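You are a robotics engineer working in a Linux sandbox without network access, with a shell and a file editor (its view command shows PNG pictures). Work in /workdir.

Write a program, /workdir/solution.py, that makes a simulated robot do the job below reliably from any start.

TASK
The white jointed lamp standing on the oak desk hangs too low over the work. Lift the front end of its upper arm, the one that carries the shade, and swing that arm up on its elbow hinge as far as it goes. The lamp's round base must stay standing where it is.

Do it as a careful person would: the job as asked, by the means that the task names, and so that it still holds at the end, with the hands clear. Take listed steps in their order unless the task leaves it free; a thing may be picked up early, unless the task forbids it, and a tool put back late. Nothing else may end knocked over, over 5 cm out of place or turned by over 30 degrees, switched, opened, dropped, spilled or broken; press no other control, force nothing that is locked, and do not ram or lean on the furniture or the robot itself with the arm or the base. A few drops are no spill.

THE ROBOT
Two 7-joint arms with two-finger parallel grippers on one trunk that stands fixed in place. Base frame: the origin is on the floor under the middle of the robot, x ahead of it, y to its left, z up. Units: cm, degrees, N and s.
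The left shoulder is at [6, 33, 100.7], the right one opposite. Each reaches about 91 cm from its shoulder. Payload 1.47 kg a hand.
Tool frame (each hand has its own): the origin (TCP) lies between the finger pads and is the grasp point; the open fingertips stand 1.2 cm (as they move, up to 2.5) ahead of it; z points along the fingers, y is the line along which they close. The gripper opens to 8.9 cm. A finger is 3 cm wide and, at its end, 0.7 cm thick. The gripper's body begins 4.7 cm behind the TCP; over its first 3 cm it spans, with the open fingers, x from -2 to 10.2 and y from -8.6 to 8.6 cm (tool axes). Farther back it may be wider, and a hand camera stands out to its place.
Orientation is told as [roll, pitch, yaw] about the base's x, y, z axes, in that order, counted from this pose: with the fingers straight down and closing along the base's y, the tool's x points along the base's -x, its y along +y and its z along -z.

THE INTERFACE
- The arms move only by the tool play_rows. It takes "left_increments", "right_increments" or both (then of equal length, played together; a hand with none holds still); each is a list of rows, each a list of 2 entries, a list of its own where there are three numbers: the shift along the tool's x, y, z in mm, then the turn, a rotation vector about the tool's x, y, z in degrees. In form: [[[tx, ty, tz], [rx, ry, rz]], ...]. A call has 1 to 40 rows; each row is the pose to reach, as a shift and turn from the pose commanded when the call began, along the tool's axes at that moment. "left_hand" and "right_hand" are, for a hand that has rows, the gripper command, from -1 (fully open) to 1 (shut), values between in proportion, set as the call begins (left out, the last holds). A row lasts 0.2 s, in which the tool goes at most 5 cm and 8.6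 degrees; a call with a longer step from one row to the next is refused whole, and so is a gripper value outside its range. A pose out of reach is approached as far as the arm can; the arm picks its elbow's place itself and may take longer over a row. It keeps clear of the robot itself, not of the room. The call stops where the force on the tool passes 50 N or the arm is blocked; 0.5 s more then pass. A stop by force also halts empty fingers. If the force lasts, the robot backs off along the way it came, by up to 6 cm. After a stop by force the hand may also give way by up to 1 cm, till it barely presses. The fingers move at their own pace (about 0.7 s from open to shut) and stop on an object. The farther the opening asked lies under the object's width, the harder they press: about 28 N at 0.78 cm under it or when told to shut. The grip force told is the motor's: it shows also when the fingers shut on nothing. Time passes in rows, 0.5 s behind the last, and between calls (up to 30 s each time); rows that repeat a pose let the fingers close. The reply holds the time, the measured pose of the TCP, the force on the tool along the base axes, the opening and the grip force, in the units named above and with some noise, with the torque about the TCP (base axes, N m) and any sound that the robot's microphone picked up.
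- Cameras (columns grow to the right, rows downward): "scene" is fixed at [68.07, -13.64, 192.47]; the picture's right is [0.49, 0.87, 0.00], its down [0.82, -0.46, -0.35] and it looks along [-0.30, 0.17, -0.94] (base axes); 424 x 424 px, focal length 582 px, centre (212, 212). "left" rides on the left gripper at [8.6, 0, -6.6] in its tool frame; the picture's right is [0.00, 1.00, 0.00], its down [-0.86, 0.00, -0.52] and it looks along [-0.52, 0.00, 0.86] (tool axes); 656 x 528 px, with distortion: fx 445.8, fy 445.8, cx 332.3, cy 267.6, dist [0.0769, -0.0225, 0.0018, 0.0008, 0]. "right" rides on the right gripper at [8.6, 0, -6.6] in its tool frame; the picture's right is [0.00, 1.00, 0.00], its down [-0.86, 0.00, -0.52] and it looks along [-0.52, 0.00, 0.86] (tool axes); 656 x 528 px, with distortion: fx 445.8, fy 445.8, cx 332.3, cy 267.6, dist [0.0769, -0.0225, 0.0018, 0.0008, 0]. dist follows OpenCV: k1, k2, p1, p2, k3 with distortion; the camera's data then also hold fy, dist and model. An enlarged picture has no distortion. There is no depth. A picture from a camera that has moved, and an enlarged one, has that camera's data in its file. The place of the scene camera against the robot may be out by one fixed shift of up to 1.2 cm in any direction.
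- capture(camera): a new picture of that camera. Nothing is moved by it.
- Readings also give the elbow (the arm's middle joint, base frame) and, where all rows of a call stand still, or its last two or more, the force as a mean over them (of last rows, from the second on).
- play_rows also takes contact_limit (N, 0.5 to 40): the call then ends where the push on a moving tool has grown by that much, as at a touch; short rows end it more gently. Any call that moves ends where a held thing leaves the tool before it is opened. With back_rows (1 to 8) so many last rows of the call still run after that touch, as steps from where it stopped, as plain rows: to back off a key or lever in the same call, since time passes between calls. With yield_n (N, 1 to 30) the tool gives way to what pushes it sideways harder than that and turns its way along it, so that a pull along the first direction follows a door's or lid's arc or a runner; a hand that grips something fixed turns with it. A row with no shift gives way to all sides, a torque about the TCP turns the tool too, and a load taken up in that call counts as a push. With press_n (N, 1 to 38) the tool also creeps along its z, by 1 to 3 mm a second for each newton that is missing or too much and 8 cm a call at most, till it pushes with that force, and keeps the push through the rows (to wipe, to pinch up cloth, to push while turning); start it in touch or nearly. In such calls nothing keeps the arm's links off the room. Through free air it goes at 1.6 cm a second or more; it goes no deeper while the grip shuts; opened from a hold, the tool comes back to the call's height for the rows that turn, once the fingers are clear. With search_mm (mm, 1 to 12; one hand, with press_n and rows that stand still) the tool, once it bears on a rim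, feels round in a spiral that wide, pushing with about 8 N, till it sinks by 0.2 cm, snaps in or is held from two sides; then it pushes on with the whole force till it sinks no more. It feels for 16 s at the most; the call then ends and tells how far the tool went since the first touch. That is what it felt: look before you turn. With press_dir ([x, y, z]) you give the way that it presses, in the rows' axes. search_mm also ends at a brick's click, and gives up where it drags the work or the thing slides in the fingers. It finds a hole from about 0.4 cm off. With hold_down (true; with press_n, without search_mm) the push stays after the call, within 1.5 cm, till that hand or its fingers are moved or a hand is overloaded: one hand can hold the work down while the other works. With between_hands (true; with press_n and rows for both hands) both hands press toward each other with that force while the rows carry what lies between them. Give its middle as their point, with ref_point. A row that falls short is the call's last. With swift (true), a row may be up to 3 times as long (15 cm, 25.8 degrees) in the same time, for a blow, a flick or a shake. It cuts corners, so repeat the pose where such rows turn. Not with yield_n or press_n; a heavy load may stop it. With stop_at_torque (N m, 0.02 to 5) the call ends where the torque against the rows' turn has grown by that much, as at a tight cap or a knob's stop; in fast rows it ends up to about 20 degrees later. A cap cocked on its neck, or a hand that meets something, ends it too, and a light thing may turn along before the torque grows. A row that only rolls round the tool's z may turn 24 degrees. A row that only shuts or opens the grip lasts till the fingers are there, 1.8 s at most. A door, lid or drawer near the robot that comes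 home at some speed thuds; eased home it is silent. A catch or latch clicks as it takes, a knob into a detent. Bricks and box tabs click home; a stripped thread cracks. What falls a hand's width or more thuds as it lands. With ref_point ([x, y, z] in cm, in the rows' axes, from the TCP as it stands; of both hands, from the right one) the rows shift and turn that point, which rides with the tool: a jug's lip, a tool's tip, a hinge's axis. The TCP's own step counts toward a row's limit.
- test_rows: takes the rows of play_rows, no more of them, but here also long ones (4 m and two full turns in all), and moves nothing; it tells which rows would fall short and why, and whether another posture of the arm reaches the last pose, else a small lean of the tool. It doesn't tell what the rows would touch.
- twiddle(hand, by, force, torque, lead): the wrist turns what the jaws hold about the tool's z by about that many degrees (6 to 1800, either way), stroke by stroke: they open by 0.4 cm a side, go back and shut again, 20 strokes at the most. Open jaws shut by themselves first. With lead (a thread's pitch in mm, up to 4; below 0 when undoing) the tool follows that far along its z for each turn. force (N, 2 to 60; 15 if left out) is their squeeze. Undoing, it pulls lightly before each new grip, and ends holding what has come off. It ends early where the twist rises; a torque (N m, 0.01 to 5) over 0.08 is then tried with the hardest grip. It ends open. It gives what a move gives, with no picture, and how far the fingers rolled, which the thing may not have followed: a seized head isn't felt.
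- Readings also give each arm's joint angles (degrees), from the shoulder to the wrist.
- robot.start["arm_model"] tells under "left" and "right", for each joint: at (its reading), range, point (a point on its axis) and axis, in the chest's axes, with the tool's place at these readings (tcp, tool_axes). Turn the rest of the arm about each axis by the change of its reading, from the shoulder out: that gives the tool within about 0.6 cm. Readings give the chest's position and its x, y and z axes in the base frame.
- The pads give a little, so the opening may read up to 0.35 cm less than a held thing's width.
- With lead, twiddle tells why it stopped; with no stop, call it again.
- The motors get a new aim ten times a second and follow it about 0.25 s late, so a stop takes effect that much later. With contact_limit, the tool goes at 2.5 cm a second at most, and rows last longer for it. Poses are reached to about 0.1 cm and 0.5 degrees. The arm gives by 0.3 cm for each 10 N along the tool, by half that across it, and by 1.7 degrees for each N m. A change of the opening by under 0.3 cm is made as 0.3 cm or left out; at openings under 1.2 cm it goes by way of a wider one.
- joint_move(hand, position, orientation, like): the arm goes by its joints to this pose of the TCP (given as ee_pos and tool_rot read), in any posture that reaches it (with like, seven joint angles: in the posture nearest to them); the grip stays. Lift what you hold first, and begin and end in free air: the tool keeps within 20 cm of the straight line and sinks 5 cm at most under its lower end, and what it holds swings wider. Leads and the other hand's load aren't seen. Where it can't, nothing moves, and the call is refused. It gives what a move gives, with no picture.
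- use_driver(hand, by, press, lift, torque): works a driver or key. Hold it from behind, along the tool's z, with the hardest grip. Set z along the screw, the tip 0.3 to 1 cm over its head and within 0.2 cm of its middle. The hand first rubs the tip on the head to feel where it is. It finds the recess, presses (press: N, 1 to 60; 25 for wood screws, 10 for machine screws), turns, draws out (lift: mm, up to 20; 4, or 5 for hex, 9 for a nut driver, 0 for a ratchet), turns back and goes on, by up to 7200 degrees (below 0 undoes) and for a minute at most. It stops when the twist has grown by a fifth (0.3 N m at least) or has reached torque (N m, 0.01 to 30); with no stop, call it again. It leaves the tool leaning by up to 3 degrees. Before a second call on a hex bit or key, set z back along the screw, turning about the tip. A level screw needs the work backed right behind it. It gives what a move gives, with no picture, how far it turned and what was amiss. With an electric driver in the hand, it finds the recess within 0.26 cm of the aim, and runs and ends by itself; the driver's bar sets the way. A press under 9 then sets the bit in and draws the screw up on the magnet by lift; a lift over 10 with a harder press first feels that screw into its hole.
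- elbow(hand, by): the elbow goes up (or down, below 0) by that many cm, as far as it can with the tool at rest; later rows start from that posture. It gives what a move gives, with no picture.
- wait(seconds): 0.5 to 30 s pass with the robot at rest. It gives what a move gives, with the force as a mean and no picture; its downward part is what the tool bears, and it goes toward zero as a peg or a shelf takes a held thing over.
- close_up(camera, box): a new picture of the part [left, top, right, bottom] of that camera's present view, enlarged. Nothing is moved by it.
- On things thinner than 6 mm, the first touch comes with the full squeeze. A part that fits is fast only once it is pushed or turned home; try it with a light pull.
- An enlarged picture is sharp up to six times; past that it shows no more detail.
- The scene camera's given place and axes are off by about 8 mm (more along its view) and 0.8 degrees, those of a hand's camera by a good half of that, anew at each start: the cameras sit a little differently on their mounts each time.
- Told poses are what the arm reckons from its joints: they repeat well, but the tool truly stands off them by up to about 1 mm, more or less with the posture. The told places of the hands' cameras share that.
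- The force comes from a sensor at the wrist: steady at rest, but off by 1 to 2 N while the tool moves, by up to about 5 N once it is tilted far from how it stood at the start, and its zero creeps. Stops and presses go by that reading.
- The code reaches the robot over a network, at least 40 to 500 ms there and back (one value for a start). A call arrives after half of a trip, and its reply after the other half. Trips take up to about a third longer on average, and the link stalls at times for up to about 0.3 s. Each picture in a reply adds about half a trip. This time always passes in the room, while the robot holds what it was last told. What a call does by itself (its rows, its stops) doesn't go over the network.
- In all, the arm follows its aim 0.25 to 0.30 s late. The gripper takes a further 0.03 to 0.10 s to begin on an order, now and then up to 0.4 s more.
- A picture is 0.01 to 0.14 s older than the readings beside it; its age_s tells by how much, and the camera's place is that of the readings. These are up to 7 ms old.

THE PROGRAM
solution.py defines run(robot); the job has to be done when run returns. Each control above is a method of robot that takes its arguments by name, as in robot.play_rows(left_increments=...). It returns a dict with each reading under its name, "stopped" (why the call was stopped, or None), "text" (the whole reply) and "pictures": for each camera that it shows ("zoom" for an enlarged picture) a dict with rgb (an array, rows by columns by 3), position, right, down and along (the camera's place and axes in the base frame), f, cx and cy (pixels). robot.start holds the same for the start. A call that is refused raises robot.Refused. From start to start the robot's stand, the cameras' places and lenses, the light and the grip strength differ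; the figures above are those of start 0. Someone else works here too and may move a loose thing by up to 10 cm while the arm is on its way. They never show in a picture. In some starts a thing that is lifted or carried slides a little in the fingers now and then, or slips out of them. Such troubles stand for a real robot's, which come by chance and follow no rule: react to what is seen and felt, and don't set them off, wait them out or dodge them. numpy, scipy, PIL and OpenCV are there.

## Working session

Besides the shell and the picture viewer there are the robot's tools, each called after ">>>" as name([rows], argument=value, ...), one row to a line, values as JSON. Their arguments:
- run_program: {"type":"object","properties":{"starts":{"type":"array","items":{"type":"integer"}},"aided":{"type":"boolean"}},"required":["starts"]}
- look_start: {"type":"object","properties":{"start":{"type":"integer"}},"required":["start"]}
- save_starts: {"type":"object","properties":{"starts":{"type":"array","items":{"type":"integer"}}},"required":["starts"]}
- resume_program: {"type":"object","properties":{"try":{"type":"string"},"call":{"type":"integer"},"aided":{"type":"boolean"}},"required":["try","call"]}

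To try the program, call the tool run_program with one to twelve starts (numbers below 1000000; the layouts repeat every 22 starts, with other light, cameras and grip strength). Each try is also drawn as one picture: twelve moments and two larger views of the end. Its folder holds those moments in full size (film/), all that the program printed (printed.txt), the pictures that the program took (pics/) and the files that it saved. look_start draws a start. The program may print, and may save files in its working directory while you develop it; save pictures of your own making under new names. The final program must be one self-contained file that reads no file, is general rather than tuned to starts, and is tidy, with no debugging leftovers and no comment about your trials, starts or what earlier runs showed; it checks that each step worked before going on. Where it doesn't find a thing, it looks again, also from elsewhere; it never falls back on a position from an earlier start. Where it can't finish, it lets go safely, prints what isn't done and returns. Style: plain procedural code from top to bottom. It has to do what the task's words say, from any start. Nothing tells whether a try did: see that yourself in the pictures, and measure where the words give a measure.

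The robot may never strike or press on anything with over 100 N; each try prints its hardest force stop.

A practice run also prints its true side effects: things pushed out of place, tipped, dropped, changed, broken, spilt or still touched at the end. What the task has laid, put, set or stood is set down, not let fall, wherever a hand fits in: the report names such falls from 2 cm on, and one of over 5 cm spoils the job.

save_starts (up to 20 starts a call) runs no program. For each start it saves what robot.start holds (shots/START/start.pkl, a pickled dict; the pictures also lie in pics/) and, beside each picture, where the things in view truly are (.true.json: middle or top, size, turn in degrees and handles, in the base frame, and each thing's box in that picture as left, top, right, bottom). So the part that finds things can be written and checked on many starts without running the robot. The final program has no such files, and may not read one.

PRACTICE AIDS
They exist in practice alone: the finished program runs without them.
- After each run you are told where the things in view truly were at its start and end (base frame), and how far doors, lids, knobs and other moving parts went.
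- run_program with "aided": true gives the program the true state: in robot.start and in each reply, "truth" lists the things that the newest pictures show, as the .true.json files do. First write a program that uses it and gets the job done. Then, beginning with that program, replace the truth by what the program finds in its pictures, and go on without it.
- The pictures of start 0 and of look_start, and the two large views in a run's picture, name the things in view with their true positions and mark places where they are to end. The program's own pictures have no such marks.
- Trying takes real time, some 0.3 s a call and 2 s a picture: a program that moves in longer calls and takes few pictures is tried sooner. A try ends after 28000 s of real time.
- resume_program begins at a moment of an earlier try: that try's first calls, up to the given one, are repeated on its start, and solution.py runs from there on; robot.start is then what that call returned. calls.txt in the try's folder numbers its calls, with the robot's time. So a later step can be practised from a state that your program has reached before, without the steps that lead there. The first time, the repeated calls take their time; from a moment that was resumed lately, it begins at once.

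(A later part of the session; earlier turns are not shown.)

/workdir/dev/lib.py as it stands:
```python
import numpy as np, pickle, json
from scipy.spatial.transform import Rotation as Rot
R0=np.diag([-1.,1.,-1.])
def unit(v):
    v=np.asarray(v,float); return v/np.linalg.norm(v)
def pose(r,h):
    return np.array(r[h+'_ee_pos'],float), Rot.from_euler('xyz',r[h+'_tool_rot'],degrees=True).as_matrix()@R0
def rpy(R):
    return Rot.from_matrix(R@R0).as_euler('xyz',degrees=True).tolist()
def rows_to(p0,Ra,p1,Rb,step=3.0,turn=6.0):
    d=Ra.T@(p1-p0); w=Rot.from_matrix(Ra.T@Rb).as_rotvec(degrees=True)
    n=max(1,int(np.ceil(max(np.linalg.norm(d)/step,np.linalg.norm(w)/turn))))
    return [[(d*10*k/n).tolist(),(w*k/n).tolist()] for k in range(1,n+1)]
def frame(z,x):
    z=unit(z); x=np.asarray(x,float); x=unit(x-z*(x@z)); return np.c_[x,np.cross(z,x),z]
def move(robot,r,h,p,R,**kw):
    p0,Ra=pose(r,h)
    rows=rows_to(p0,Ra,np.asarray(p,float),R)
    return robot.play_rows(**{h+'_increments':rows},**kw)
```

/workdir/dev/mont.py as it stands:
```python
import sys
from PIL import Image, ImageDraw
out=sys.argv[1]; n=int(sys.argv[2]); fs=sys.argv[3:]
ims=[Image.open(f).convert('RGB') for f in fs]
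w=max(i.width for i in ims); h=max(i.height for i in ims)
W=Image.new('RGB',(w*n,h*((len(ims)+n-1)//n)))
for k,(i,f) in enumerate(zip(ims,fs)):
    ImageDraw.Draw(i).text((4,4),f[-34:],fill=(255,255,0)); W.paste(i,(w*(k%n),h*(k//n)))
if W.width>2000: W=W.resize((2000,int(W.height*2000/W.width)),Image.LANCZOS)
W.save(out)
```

View /workdir/dev/m.png

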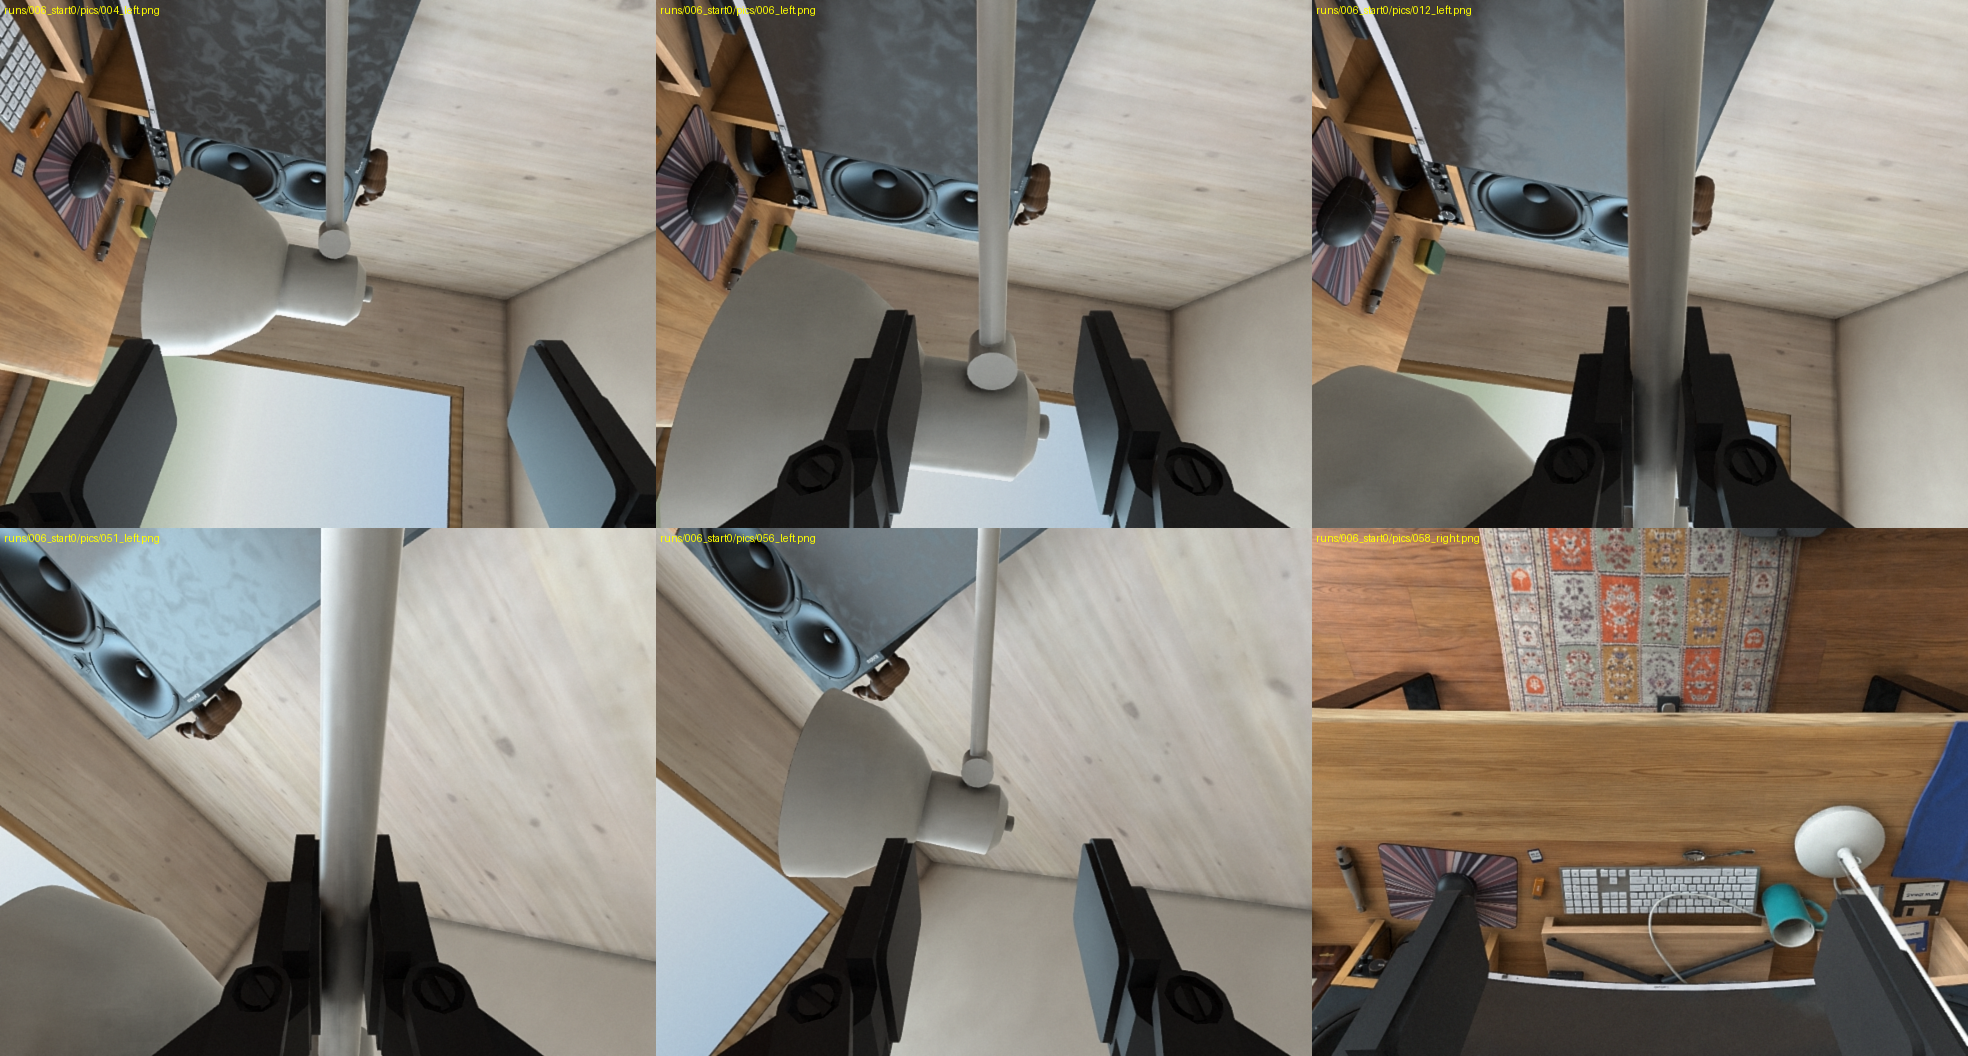

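View /workdir/dev/m2.png

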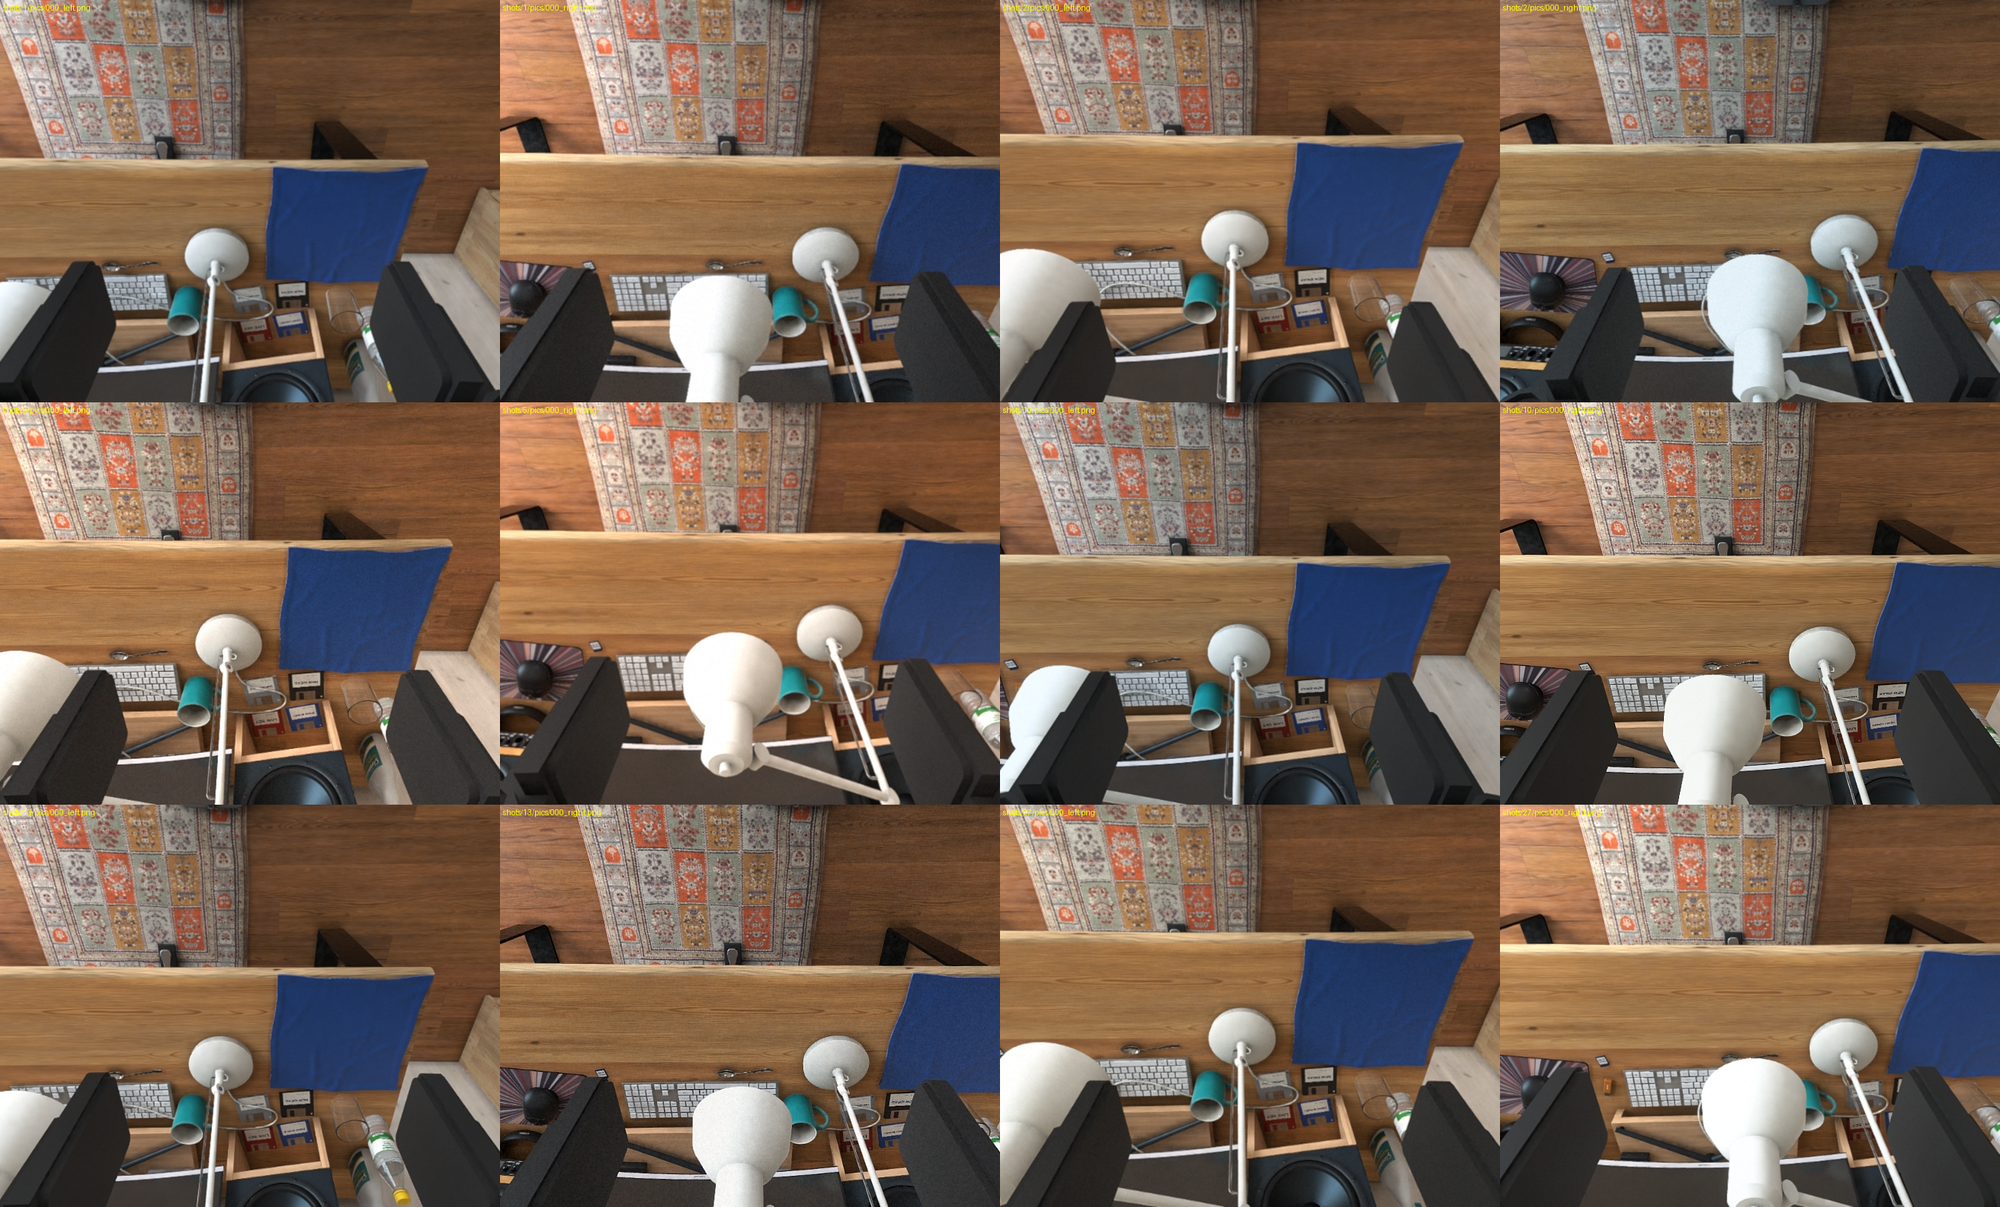

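```bash
cd /workdir; cat dev/lib.py > solution.py; cat >> solution.py <<'E'
CAM=np.array([8.6,0,-6.6]); TILT=Rot.from_euler('y',31.2,degrees=True).as_matrix()
def aim(eye,target,xdir):
    Rt=frame(target-eye,xdir)@TILT
    return eye-Rt@CAM,Rt
def run(robot):
    r=robot.start
    T={t['name']:t for t in r['truth']}
    a=T['upper lamp arm']; P=np.array(a['pivot']); S=np.array(T['lamp shade']['pivot']); u=unit(S-P); ax=unit(np.cross(u,[0,0,1]))
    out=[]
    def cap(c):
        q=robot.capture(camera=c); out.append((c,q['pictures'][c])); return q
    B=P+[-0.9,-1.1,-36]
    for h,s in (('right',-1),('left',1)):
        eye=np.array([20,s*17,142.])
        r=move(robot,r,h,*aim(eye,B+[-5,0,27],[0,0,-1])); print(h,r[h+'_ee_pos'],r[h+'_joint angles'],r['stopped'])
    cap('left');cap('right');cap('scene')
    M=P+8*u
    fw=unit(u*[1,1,0]); up=np.array([0,0,1.])
    first=True
    for el,side,dist,dz,roll in [(30,15,36,-8,0),(-5,20,32,-3,-35),(15,0,30,-3,25)]:
        e,s=np.radians([el,side])
        d=np.cos(e)*(ax*np.cos(s)-fw*np.sin(s))+up*np.sin(e)
        tg=M+[0,0,dz]
        xd=Rot.from_rotvec(ax*np.radians(roll)).apply(-u)
        p,R=aim(tg+d*dist,tg,xd)
        if first: r=robot.joint_move(hand='left',position=p.tolist(),orientation=rpy(R)); first=False
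        else: r=move(robot,r,'left',p,R)
        print(p.round(1),'off plane',((p-P)@ax).round(1),r['left_ee_pos'],r['left_joint angles'],r['stopped'])
        cap('left')
    G=P+20*u
    Rg=frame(-ax,-u)
    r=move(robot,r,'left',G+ax*9,Rg,left_hand=0.0); print(r['left_joint angles'])
    cap('left');cap('right')
    p0,Ra=pose(r,'left')
    def arc(deg):
        Q=Rot.from_rotvec(ax*np.radians(deg)).as_matrix(); return P+Q@(G-P),Q@Rg
    def row(p0,Ra,p,R): return [(Ra.T@(p-p0)*10).tolist(),Rot.from_matrix(Ra.T@R).as_rotvec(degrees=True).tolist()]
    print(robot.test_rows(left_increments=[row(p0,Ra,*arc(d)) for d in range(0,55,5)]))
    pickle.dump((P,S,out),open('views.pkl','wb'))
E
```

```text
(no output)
```

>>> run_program(starts=[0,1,2], aided=true)

```text
start 0: the program ran to its end; ended at 15 s after 15 calls; force stops 0; side effects: lamp boom was not taken as far as it goes; picture: runs/007_start0/film.png
truly, at the start (base frame, cm): upper lamp arm middle [62.9, -7.5, 115.2], turned to -0.0 degrees (shut 0.0, open 40.0); lamp button middle [52.4, -20.2, 120.9], slid to -0.0 (shut 0.0, open 0.3); lamp shade middle [52.4, -20.2, 111.3], turned to -0.0 degrees (shut 0.0, open 45.0)
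truly, at the end (base frame, cm): upper lamp arm middle [62.9, -7.5, 115.2], turned to -0.0 degrees (shut 0.0, open 40.0); lower lamp arm middle [70.5, 1.6, 98.3], turned to 0.1 degrees (shut 0.0, open 20.0); lamp shade middle [52.4, -20.2, 111.3], turned to -0.0 degrees (shut 0.0, open 45.0); lamp button middle [52.4, -20.2, 120.9], slid to -0.0 (shut 0.0, open 0.3); lamp post middle [70.0, 1.0, 80.2], turned to -0.0 degrees (shut -60.0, open 60.0); desk lamp middle [70.0, 1.0, 74.8], turned -90.0 degrees; left speaker power switch middle [93.6, 6.0, 110.4], turned to -11.0 degrees (shut -11.0, open 11.0); microfibre cloth middle [62.9, 29.4, 73.1], its own corners [[46.3, 46.4, 73.1], [46.1, 14.0, 73.2], [78.4, 13.2, 73.1], [78.6, 45.5, 73.3]], 100% lying open
truly, parts that move: upper lamp arm turns from 0 (shut) to 40 (open) degrees: -0 at the start, -0 to -0 on the way, -0 at the end; lamp button slides from 0 (shut) to 3 (open) mm: -0 at the start, -0 to -0 on the way, -0 at the end; lamp shade turns from 0 (shut) to 45 (open) degrees: -0 at the start, -0 to -0 on the way, -0 at the end; lower lamp arm turns from 0 (shut) to 20 (open) degrees: 0.1 at the start, 0.1 to 0.1 on the way, 0.1 at the end; left speaker power switch turns from -11 (shut) to 11 (open) degrees: -11 at the start, -11 to -11 on the way, -11 at the end; lamp post turns from -60 (shut) to 60 (open) degrees: -0 at the start, -0 to -0 on the way, -0 at the end
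one
left [29.79, 13.53, 138.72] [37.0, -17.5, 5.9, 63.8, -6.7, 114.9, -160.5] None
[ 50.2  11.8 120.2] off plane 22.1 [50.23, 11.81, 120.19] [-31.7, -47.5, 44.4, 130.4, 56.0, 36.0, 56.9] None
[ 51.9  13.  107.6] off plane 21.6 [51.9, 13.01, 107.64] [-32.6, -22.9, 52.9, 158.5, 173.7, 75.1, -87.7] None
[ 49.5   5.5 118.6] off plane 18.6 [51.71, 12.29, 108.71] [11.3, -19.0, 11.5, 156.4, 175.5, 62.2, -98.4] None
[93.6, -44.9, -67.1, 151.1, 175.2, 52.0, -139.0]
{'stopped': None, 'text': 'left hand would fall short: row 1, 2, 3, 4 (row 1: joint 5 at its end (1 is at the shoulder); short by 23.4 cm and 28.0 degrees; another posture of the arm reaches the last pose)', 'left hand would fall short': 'row 1, 2, 3, 4 (row 1: joint 5 at its end (1 is at the shoulder); short by 23.4 cm and 28.0 degrees; another posture of the arm reaches the last pose)', 'truth': [{'name': 'upper lamp arm', 'centre': [62.9, -7.5, 115.2], 'handles': [[62.9, -7.5, 115.2]], 'moves': 'turns', 'axis': [-0.77, 0.64, 0.0], 'pivot': [70.9, 2.1, 112.7], 'now': -0.0, 'shut_open': [0.0, 40.0]}, {'name': 'lower lamp arm', 'centre': [70.5, 1.6, 98.3], 'handles': [[70.5, 1.6, 97.7]], 'moves': 'turns', 'axis': [0.77, -0.64, 0.0], 'pivot': [70.0, 1.0, 82.7], 'now': 0.1, 'shut_open': [0.0, 20.0]}, {'name': 'lamp shade', 'centre': [52.4, -20.2, 111.3], 'handles': [[52.4, -20.2, 117.6]], 'moves': 'turns', 'axis': [-0.77, 0.64, 0.0], 'pivot': [54.9, -17.1, 117.7], 'now': -0.0, 'shut_open': [0.0, 45.0]}, {'name': 'lamp button', 'centre': [52.4, -20.2, 120.9], 'handles': [[52.4, -20.2, 121.3]], 'moves': 'slides', 'axis': [0.0, 0.0, -1.0], 'now': -0.0, 'shut_open': [0.0, 0.3]}, {'name': 'lamp post', 'centre': [70.0, 1.0, 80.2], 'handles': [[70.0, 1.0, 79.8]], 'moves': 'turns', 'axis': [0.0, 0.0, 1.0], 'pivot': [70.0, 1.0, 76.8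], 'now': -0.0, 'shut_open': [-60.0, 60.0]}, {'name': 'desk lamp', 'centre': [70.0, 1.0, 74.8], 'size': [15.6, 15.6, 4.0], 'yaw': -90.0, 'tilt': 0, 'foot_top_z': [72.8, 76.8]}, {'name': 'left speaker power switch', 'centre': [93.6, 6.0, 110.4], 'handles': [[93.4, 6.0, 110.3]], 'moves': 'turns', 'axis': [-0.22, 0.98, 0.0], 'pivot': [93.9, 6.1, 110.4], 'now': -11.0, 'shut_open': [-11.0, 11.0]}, {'name': 'microfibre cloth', 'centre': [62.9, 29.4, 73.1], 'corners': [[78.4, 13.2, 73.1], [78.6, 45.5, 73.3], [46.3, 46.4, 73.1], [46.1, 14.0, 73.2]], 'top_z': 73.4, 'own_corners': [[46.3, 46.4, 73.1], [46.1, 14.0, 73.2], [78.4, 13.2, 73.1], [78.6, 45.5, 73.3]], 'lies_open': 1.0}], 'pictures': {}}

start 1: the program ran to its end; ended at 20 s after 15 calls; force stops 0; side effects: lamp boom was not taken as far as it goes; picture: runs/007_start1/film.png
truly, at the start (base frame, cm): upper lamp arm middle [67.9, -2.5, 115.2], turned to -0.0 degrees (shut 0.0, open 40.0); lamp button middle [57.3, -15.2, 120.9], slid to -0.0 (shut 0.0, open 0.3); lamp shade middle [57.4, -15.2, 111.3], turned to -0.0 degrees (shut 0.0, open 45.0)
truly, at the end (base frame, cm): upper lamp arm middle [67.9, -2.5, 115.2], turned to -0.0 degrees (shut 0.0, open 40.0); lamp button middle [57.3, -15.2, 120.9], slid to -0.0 (shut 0.0, open 0.3); lamp shade middle [57.4, -15.2, 111.3], turned to -0.0 degrees (shut 0.0, open 45.0); lower lamp arm middle [75.5, 6.5, 98.3], turned to 0.1 degrees (shut 0.0, open 20.0); lamp post middle [75.0, 6.0, 80.2], turned to -0.0 degrees (shut -60.0, open 60.0); left speaker power switch middle [98.6, 11.0, 110.4], turned to -11.0 degrees (shut -11.0, open 11.0)
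truly, parts that move: upper lamp arm turns from 0 (shut) to 40 (open) degrees: -0 at the start, -0 to -0 on the way, -0 at the end; lamp button slides from 0 (shut) to 3 (open) mm: -0 at the start, -0 to -0 on the way, -0 at the end; lamp shade turns from 0 (shut) to 45 (open) degrees: -0 at the start, -0 to -0 on the way, -0 at the end; lower lamp arm turns from 0 (shut) to 20 (open) degrees: 0.1 at the start, 0.1 to 0.1 on the way, 0.1 at the end; left speaker power switch turns from -11 (shut) to 11 (open) degrees: -11 at the start, -11 to -11 on the way, -11 at the end; lamp post turns from -60 (shut) to 60 (open) degrees: -0 at the start, -0 to -0 on the way, -0 at the end
right [29.68, -12.59, 139.45] [41.5, -19.9, 3.9, 66.8, -7.3, 110.3, -163.2] None
left [30.2, 14.75, 139.19] [47.0, -18.3, 0.9, 64.3, -13.4, 115.1, -152.1] None
[ 55.2  16.7 120.2] off plane 22.1 [55.23, 16.7, 120.19] [-38.8, -38.8, 44.9, 126.2, 59.4, 34.8, 46.8] None
[ 56.9  18.  107.6] off plane 21.6 [56.82, 17.96, 107.65] [-58.4, -18.5, 66.3, 152.3, 163.6, 79.6, -83.7] None
[ 54.5  10.5 118.6] off plane 18.6 [54.48, 10.57, 118.69] [-21.7, -6.6, 56.3, 96.7, 149.0, -35.6, -22.3] None
[-39.5, -19.2, 68.6, 121.2, 156.6, 29.7, -40.2]
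{'stopped': None, 'text': 'every row is in reach', 'every row is in reach': '', 'truth': [{'name': 'upper lamp arm', 'centre': [67.9, -2.5, 115.2], 'handles': [[67.9, -2.5, 115.2]], 'moves': 'turns', 'axis': [-0.77, 0.64, 0.0], 'pivot': [75.9, 7.1, 112.7], 'now': -0.0, 'shut_open': [0.0, 40.0]}, {'name': 'lamp button', 'centre': [57.3, -15.2, 120.9], 'handles': [[57.3, -15.2, 121.3]], 'moves': 'slides', 'axis': [0.0, 0.0, -1.0], 'now': -0.0, 'shut_open': [0.0, 0.3]}, {'name': 'lamp shade', 'centre': [57.4, -15.2, 111.3], 'handles': [[57.4, -15.2, 117.6]], 'moves': 'turns', 'axis': [-0.77, 0.64, 0.0], 'pivot': [59.9, -12.2, 117.7], 'now': -0.0, 'shut_open': [0.0, 45.0]}, {'name': 'lower lamp arm', 'centre': [75.5, 6.5, 98.3], 'handles': [[75.5, 6.5, 97.7]], 'moves': 'turns', 'axis': [0.77, -0.64, 0.0], 'pivot': [75.0, 6.0, 82.7], 'now': 0.1, 'shut_open': [0.0, 20.0]}, {'name': 'lamp post', 'centre': [75.0, 6.0, 80.2], 'handles': [[75.0, 6.0, 79.8]], 'moves': 'turns', 'axis': [0.0, 0.0, 1.0], 'pivot': [75.0, 6.0, 76.8], 'now': -0.0, 'shut_open': [-60.0, 60.0]}, {'name': 'left speaker power switch', 'centre': [98.6, 11.0, 110.4], 'handles': [[98.4, 11.0, 110.3]], 'moves': 'turns', 'axis': [-0.22, 0.98, 0.0], 'pivot': [98.9, 11.1, 110.4], 'now': -11.0, 'shut_open': [-11.0, 11.0]}], 'pictures': {}}

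start 2: the program ran to its end; ended at 17 s after 15 calls; force stops 0; side effects: lamp boom was not taken as far as it goes; picture: runs/007_start2/film.png
truly, at the start (base frame, cm): upper lamp arm middle [62.9, -2.5, 115.2], turned to -0.0 degrees (shut 0.0, open 40.0); lamp button middle [52.3, -15.2, 120.9], slid to -0.0 (shut 0.0, open 0.3); lamp shade middle [52.4, -15.2, 111.3], turned to -0.0 degrees (shut 0.0, open 45.0)
truly, at the end (base frame, cm): upper lamp arm middle [62.9, -2.5, 115.2], turned to -0.0 degrees (shut 0.0, open 40.0); lamp button middle [52.3, -15.2, 120.9], slid to -0.0 (shut 0.0, open 0.3); lamp shade middle [52.4, -15.2, 111.3], turned to -0.0 degrees (shut 0.0, open 45.0); lower lamp arm middle [70.5, 6.5, 98.3], turned to 0.1 degrees (shut 0.0, open 20.0); lamp post middle [70.0, 6.0, 80.2], turned to -0.0 degrees (shut -60.0, open 60.0); left speaker power switch middle [93.6, 11.0, 110.4], turned to -11.0 degrees (shut -11.0, open 11.0)
truly, parts that move: upper lamp arm turns from 0 (shut) to 40 (open) degrees: -0 at the start, -0 to -0 on the way, -0 at the end; lamp button slides from 0 (shut) to 3 (open) mm: -0 at the start, -0 to -0 on the way, -0 at the end; lamp shade turns from 0 (shut) to 45 (open) degrees: -0 at the start, -0 to -0 on the way, -0 at the end; lower lamp arm turns from 0 (shut) to 20 (open) degrees: 0.1 at the start, 0.1 to 0.1 on the way, 0.1 at the end; left speaker power switch turns from -11 (shut) to 11 (open) degrees: -11 at the start, -11 to -11 on the way, -11 at the end; lamp post turns from -60 (shut) to 60 (open) degrees: -0 at the start, -0 to -0 on the way, -0 at the end
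right [29.28, -12.15, 139.06] [55.5, -18.3, -3.5, 64.9, -10.9, 113.1, -161.2] None
left [30.06, 14.52, 138.52] [33.4, -17.0, 7.7, 62.9, -7.3, 116.7, -156.8] None
[ 50.2  16.7 120.2] off plane 22.1 [50.14, 16.72, 120.21] [-30.6, -47.6, 37.8, 133.5, 57.7, 37.8, 49.3] None
[ 51.9  18.  107.6] off plane 21.6 [51.92, 17.96, 107.59] [-48.1, -32.6, 60.9, 162.1, 170.1, 81.0, -75.2] None
[ 49.5  10.5 118.6] off plane 18.6 [49.4, 10.51, 118.63] [-6.7, -15.4, 41.5, 104.1, 155.6, -35.7, -24.8] None
[-28.7, -30.4, 60.0, 129.0, 157.4, 30.0, -32.4]
{'stopped': None, 'text': 'every row is in reach', 'every row is in reach': '', 'truth': [{'name': 'upper lamp arm', 'centre': [62.9, -2.5, 115.2], 'handles': [[62.9, -2.5, 115.2]], 'moves': 'turns', 'axis': [-0.77, 0.64, 0.0], 'pivot': [70.9, 7.1, 112.7], 'now': -0.0, 'shut_open': [0.0, 40.0]}, {'name': 'lamp button', 'centre': [52.3, -15.2, 120.9], 'handles': [[52.3, -15.2, 121.3]], 'moves': 'slides', 'axis': [0.0, 0.0, -1.0], 'now': -0.0, 'shut_open': [0.0, 0.3]}, {'name': 'lamp shade', 'centre': [52.4, -15.2, 111.3], 'handles': [[52.4, -15.2, 117.6]], 'moves': 'turns', 'axis': [-0.77, 0.64, 0.0], 'pivot': [54.9, -12.2, 117.7], 'now': -0.0, 'shut_open': [0.0, 45.0]}, {'name': 'lower lamp arm', 'centre': [70.5, 6.5, 98.3], 'handles': [[70.5, 6.5, 97.7]], 'moves': 'turns', 'axis': [0.77, -0.64, 0.0], 'pivot': [70.0, 6.0, 82.7], 'now': 0.1, 'shut_open': [0.0, 20.0]}, {'name': 'lamp post', 'centre': [70.0, 6.0, 80.2], 'handles': [[70.0, 6.0, 79.8]], 'moves': 'turns', 'axis': [0.0, 0.0, 1.0], 'pivot': [70.0, 6.0, 76.8], 'now': -0.0, 'shut_open': [-60.0, 60.0]}, {'name': 'left speaker power switch', 'centre': [93.6, 11.0, 110.4], 'handles': [[93.4, 11.0, 110.3]], 'moves': 'turns', 'axis': [-0.22, 0.98, 0.0], 'pivot': [93.9, 11.1, 110.4], 'now':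 -11.0, 'shut_open': [-11.0, 11.0]}], 'pictures': {}}
```

```bash
cd /workdir; p=runs/007_start1/pics; ls $p/*.png; python dev/mont.py dev/m.png 3 $(ls $p/*.png | tail -n +4)
```

```text
runs/007_start1/pics/000_left.png
runs/007_start1/pics/000_right.png
runs/007_start1/pics/000_scene.png
runs/007_start1/pics/003_left.png
runs/007_start1/pics/004_right.png
runs/007_start1/pics/005_scene.png
runs/007_start1/pics/007_left.png
runs/007_start1/pics/010_left.png
runs/007_start1/pics/013_left.png
runs/007_start1/pics/015_left.png
runs/007_start1/pics/016_right.png
```

View /workdir/dev/m.png

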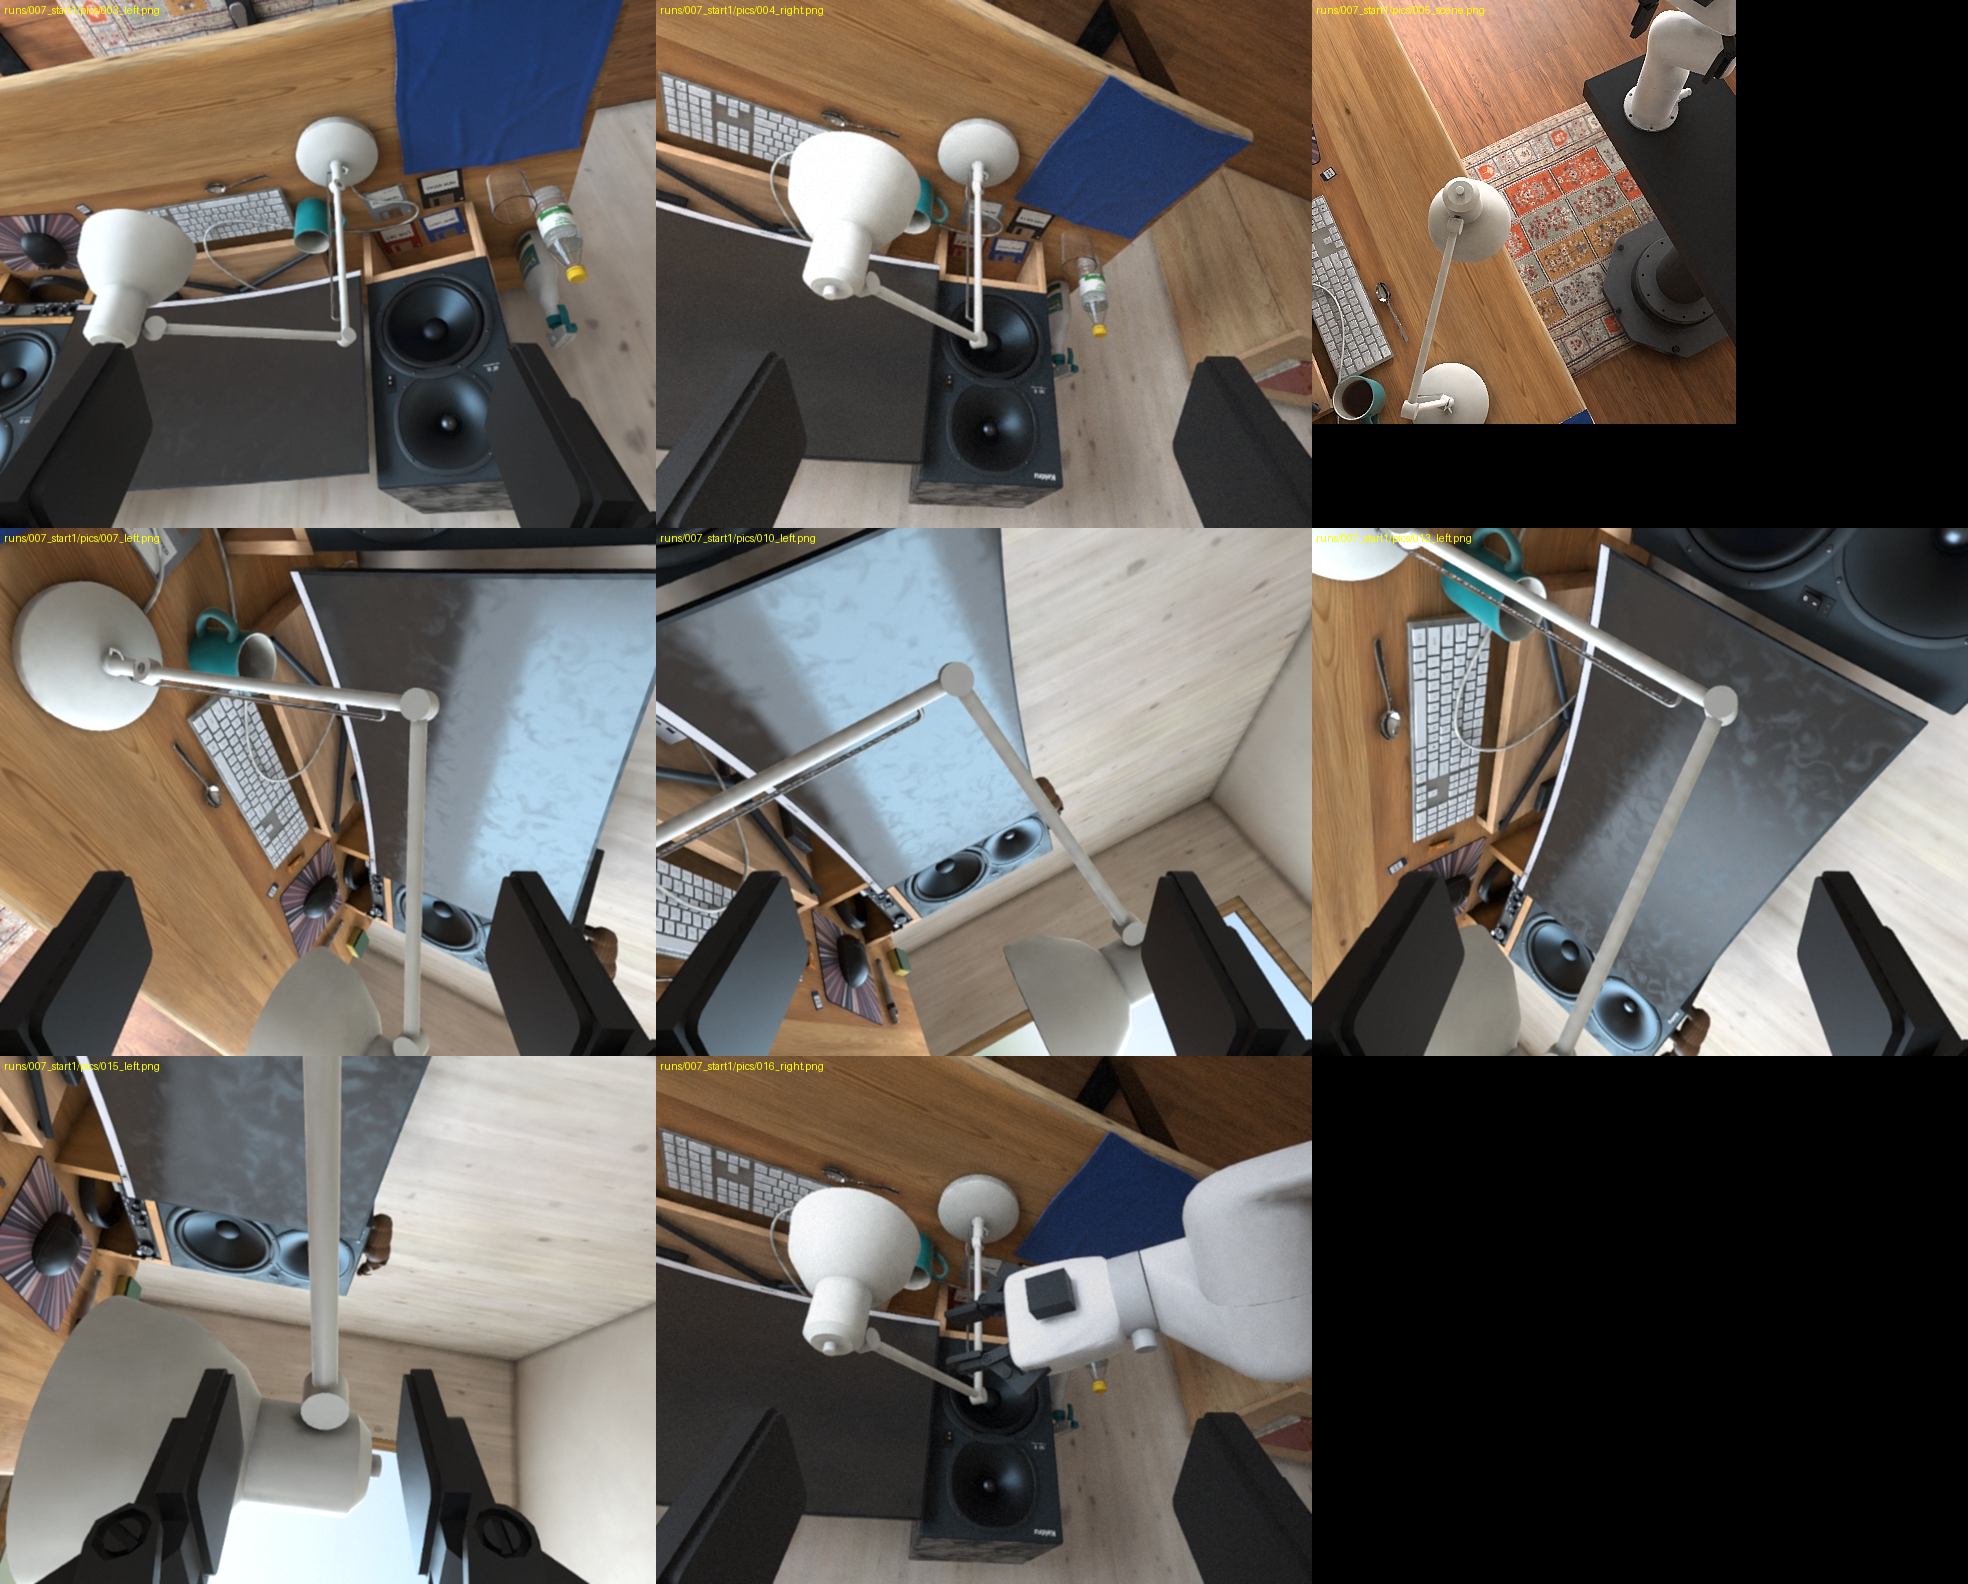

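```bash
cd /workdir; cat > dev/ik.py <<'E'
import sys; sys.path.insert(0,'dev')
from lib import *
from scipy.optimize import least_squares
d=pickle.load(open('shots/0/start.pkl','rb')); M=d['arm_model']['left']; C=np.array(d['chest position'])
rng=np.array(M['range'])
def fk(q):
    R=np.eye(3); t=np.zeros(3); pts=[]
    for a,p,q0,qi in zip(M['axis'],M['point'],M['at'],q):
        p=np.array(p); pts.append(R@p+t+C)
        Q=Rot.from_rotvec(unit(a)*np.radians(qi-q0)).as_matrix()
        t=R@(p-Q@p)+t; R=R@Q
    return R@M['tcp']+t+C, R@np.array(M['tool_axes']).T, pts
def ik(p,R,q0,w=0.002):
    def res(q):
        a,B,_=fk(q); return np.r_[a-p,20*Rot.from_matrix(B@R.T).as_rotvec(),w*(q-q0)]
    s=least_squares(res,np.clip(q0,rng[:,0]+1,rng[:,1]-1),bounds=(rng[:,0],rng[:,1])); return s.x,np.linalg.norm(s.fun[:6])
if __name__=='__main__':
    print(fk([-67.6, -43.5, 93.4, 103.4, 159.4, 27.0, -16.4])[0])
    rs=np.random.RandomState(0)
    P=np.array([70.9,2.1,112.7]); u=unit([-16,-19.2,5]); ax=unit(np.cross(u,[0,0,1])); n=np.cross(ax,u)
    for sgn in (-1,1):
      for tilt in (0,20,35):
        z=-ax*np.cos(np.radians(tilt))-n*np.sin(np.radians(tilt))
        Rg=frame(z,sgn*u); G=P+20*u
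        def arc(deg,back=0):
            Q=Rot.from_rotvec(ax*np.radians(deg)).as_matrix(); return P+Q@(G-z*back-P),Q@Rg
        path=[arc(0,b) for b in (20,13,6)]+[arc(a) for a in (0,15,30,45)]+[arc(42,b) for b in (6,13,20)]
        best=[]
        for k in range(14):
            q,e=ik(*path[3],rs.uniform(rng[:,0],rng[:,1])*0.8)
            if e>0.1: continue
            qs=[q]; ok=True
            for pp in path[2::-1]:
                q2,e=ik(*pp,qs[0]); qs.insert(0,q2); ok&=e<0.1
            for pp in path[4:]:
                q2,e=ik(*pp,qs[-1]); qs.append(q2); ok&=e<0.1
            qs=np.array(qs); m=np.minimum(qs-rng[:,0],rng[:,1]-qs).min()
            if ok: best.append((m,qs))
        best.sort(key=lambda b:-b[0])
        print('cam to','elbow' if sgn<0 else 'shade','tilt',tilt)
        for m,qs in best[:4]:
            print('  margin %.0f'%m,qs[0].round(),qs[3].round(),qs[6].round(),qs[-1].round(),'elbow',fk(qs[0])[2][3].round(),fk(qs[3])[2][3].round())
E
python dev/ik.py
```

```text
[ 58.27870059 -12.96708665 116.52527328]
cam to elbow tilt 0
  margin 30 [-54.  39. 121. 151.  32. -63.  47.] [ -5.  36.  68. 111.  21. -48.  52.] [-22.  33.  86.  96.  44. -29.  71.] [-67.  49. 139. 133.  58. -45.  56.] elbow [ 19.  44. 125.] [ 25.  30. 123.]
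  margin 25 [ -0. -21.  37. 156.  -6. -50. 118.] [  3.  28.  53. 112.  16. -46.  68.] [-21.  25.  75. 100.  28. -24.  96.] [-84.  41. 144. 137.  50. -34.  74.] elbow [ -0.  30. 130.] [ 22.  28. 125.]
  margin 0 [ 89. -20. -36. 155.  19. -53.  78.] [ 82.  27. -52. 113.  -9. -44. 129.] [ 25.  13.   2.  99. -32. -25. 175.] [ 31. -25. -10. 139. -40. -29. 175.] elbow [  9.  39. 130.] [ 12.  17. 125.]
  margin 0 [ 173.   43. -134.  142.  159.   25.  -30.] [ 92.  16. -55. 100. 175.  20. -61.] [ 66.  11. -32.  84. 132.   7.  20.] [ 51. -29. -13. 119. 160.   1. -23.] elbow [-11.  27. 125.] [ 10.  22. 128.]
cam to elbow tilt 20
  margin 56 [112. -33. -40. 116. 103. -38. -16.] [ 87.  16. -44.  98.  92.   4.  20.] [ 74.  13. -51.  87.  88.  34.  65.] [ 58. -29. -29. 118.  51.  25.  77.] elbow [ 14.  43. 128.] [ 10.  22. 128.]
  margin 49 [ 15. -31.  26. 132.  68.  12.  45.] [ 19.  12.  29. 108.  28. -11.  71.] [-7. 11. 44. 88. 67. 19. 70.] [-12. -25.  19. 115.  83.  51.  64.] elbow [ -5.  34. 128.] [ 15.  27. 128.]
  margin 49 [ 15. -31.  26. 132.  68.  11.  45.] [ 18.  11.  27. 110.  15. -11.  83.] [-27.  19.  71.  90.  49.  12.  79.] [-27. -28.  29. 114.  89.  58.  64.] elbow [ -5.  34. 128.] [ 15.  27. 128.]
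  margin 48 [ 17. -31.  24. 133.  66.  11.  46.] [ 24.  12.  27. 104.  55. -10.  44.] [12.  9. 22. 88. 73. 23. 68.] [  6. -24.   7. 115.  77.  45.  65.] elbow [ -5.  34. 128.] [ 15.  26. 128.]
cam to elbow tilt 35
  margin 68 [  9. -23.  22. 113.  34.  37.  72.] [  5.  12.  39. 100.  -2.  15.  97.] [-19.  22.  58.  78.  39.  37.  88.] [-42.  -8.  41.  89.  72.  74.  73.] elbow [ -1.  32. 130.] [ 16.  29. 128.]
  margin 67 [ 19. -22.  14. 114.  28.  35.  76.] [ 18.  11.  25. 100.   7.  15.  90.] [-2. 17. 34. 77. 53. 42. 82.] [-17.  -6.  19.  89.  68.  71.  74.] elbow [ -0.  34. 130.] [ 15.  28. 129.]
  margin 66 [ 39. -22.  -1. 115.  15.  33.  85.] [42. 10. -1. 99. 19. 16. 82.] [22. 15.  2. 76. 65. 48. 78.] [13. -6. -8. 89. 64. 68. 75.] elbow [  2.  37. 130.] [ 14.  26. 129.]
  margin 59 [  2. -25.  27. 113.  39.  39.  69.] [ -5.  15.  50. 100. -12.  15. 104.] [-28.  32.  77.  80.  18.  32.  99.] [-79.  35. 116.  93.  16.  46.  99.] elbow [ -2.  31. 129.] [ 17.  30. 128.]
cam to shade tilt 0
  margin 29 [ 129.   57. -119.  151.  -33.  -66.   -6.] [ 95.  53. -88. 110. -23. -51.  -6.] [ 72.  25. -65.  91. -52. -36.  38.] [ 123.   41. -134.  129.  -58.  -63.   45.] elbow [ -5.  12. 119.] [  9.   9. 118.]
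  margin 26 [  89.  -20.  -36.  155.   19.  -53. -102.] [ 82.  27. -52. 113.  -9. -44. -50.] [ 48.  14. -28.  96. -42. -28.  12.] [ 44. -27. -17. 142. -27. -26. -21.] elbow [  9.  39. 130.] [ 12.  17. 125.]
  margin 26 [-56. -63.  60. 150. -35. -69.   1.] [-85. -60.  87. 109. -25. -53.   3.] [-104.  -29.  107.   89.  -53.  -40.   45.] [-61. -43.  47. 129. -57. -65.  47.] elbow [ -4.  10. 116.] [  9.   8. 116.]
  margin 25 [ 54. -16.  -7. 156.   9. -51. -86.] [ 52.  20. -11. 114.   2. -43. -76.] [ 18.  13.  11. 100. -28. -24. -10.] [ 21. -24.  -4. 138. -46. -31.   3.] elbow [  5.  36. 130.] [ 16.  22. 127.]
cam to shade tilt 20
  margin 34 [ -58.  -82.   44.  132.  112.   79. -135.] [ -77.  -82.   66.  105.  130.   63. -131.] [ -92.  -57.   71.   90.  129.   74. -102.] [ -77.  -55.   44.  116.  116.   95. -110.] elbow [ -6.   7. 108.] [  4.   4. 107.]
  margin 33 [  30.  -18.   -1.  109. -142.  -23.   60.] [ 16.  14.  18. 101. -69.  -9. -16.] [-35.  44.  90.  92. -41.  10. -35.] [-77.  58. 126. 119. -45.  22. -35.] elbow [  3.  35. 130.] [ 17.  28. 128.]
  margin 33 [  30.  -18.   -1.  109. -142.  -23.   61.] [ 18.  13.  16. 102. -65.  -9. -21.] [-35.  43.  89.  92. -38.   9. -37.] [-78.  57. 126. 119. -43.  21. -36.] elbow [  3.  35. 130.] [ 17.  28. 128.]
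  margin 26 [  16.  -31.   25.  132.   67.   11. -135.] [ 19.  11.  25. 110.   9. -11. -91.] [-31.  24.  79.  92.  35.   8. -91.] [-100.   39.  137.  121.   20.   16.  -81.] elbow [ -5.  34. 128.] [ 15.  27. 128.]
cam to shade tilt 35
  margin 66 [ 43. -22.  -4. 115.  12.  32. -93.] [  46.   10.   -5.   99.   21.   16. -100.] [  26.   15.   -3.   76.   66.   49. -102.] [  18.   -6.  -12.   89.   64.   68. -105.] elbow [  2.  37. 130.] [ 13.  26. 129.]
  margin 59 [   3.  -24.   26.  113.   38.   39. -110.] [ -3.  14.  48. 100. -10.  15. -78.] [-27.  30.  74.  79.  22.  33. -83.] [-81.  32. 116.  93.  20.  47. -84.] elbow [ -2.  31. 129.] [ 17.  30. 128.]
  margin 56 [ 75. -26. -30. 115. -13.  32. -76.] [  94.   19.  -60.   96.   52.   25. -119.] [  62.   21.  -52.   75.   84.   60. -105.] [  64.  -11.  -51.   90.   55.   61. -102.] elbow [  6.  42. 129.] [ 10.  21. 128.]
  margin 48 [ -31.  -37.   45.  110.   63.   54. -123.] [ -83.  -21.  115.   95.   57.   27. -121.] [-115.  -22.  124.   75.   86.   62. -105.] [-113.   11.  127.   90.   53.   61. -101.] elbow [ -5.  22. 126.] [  9.  20. 127.]
```

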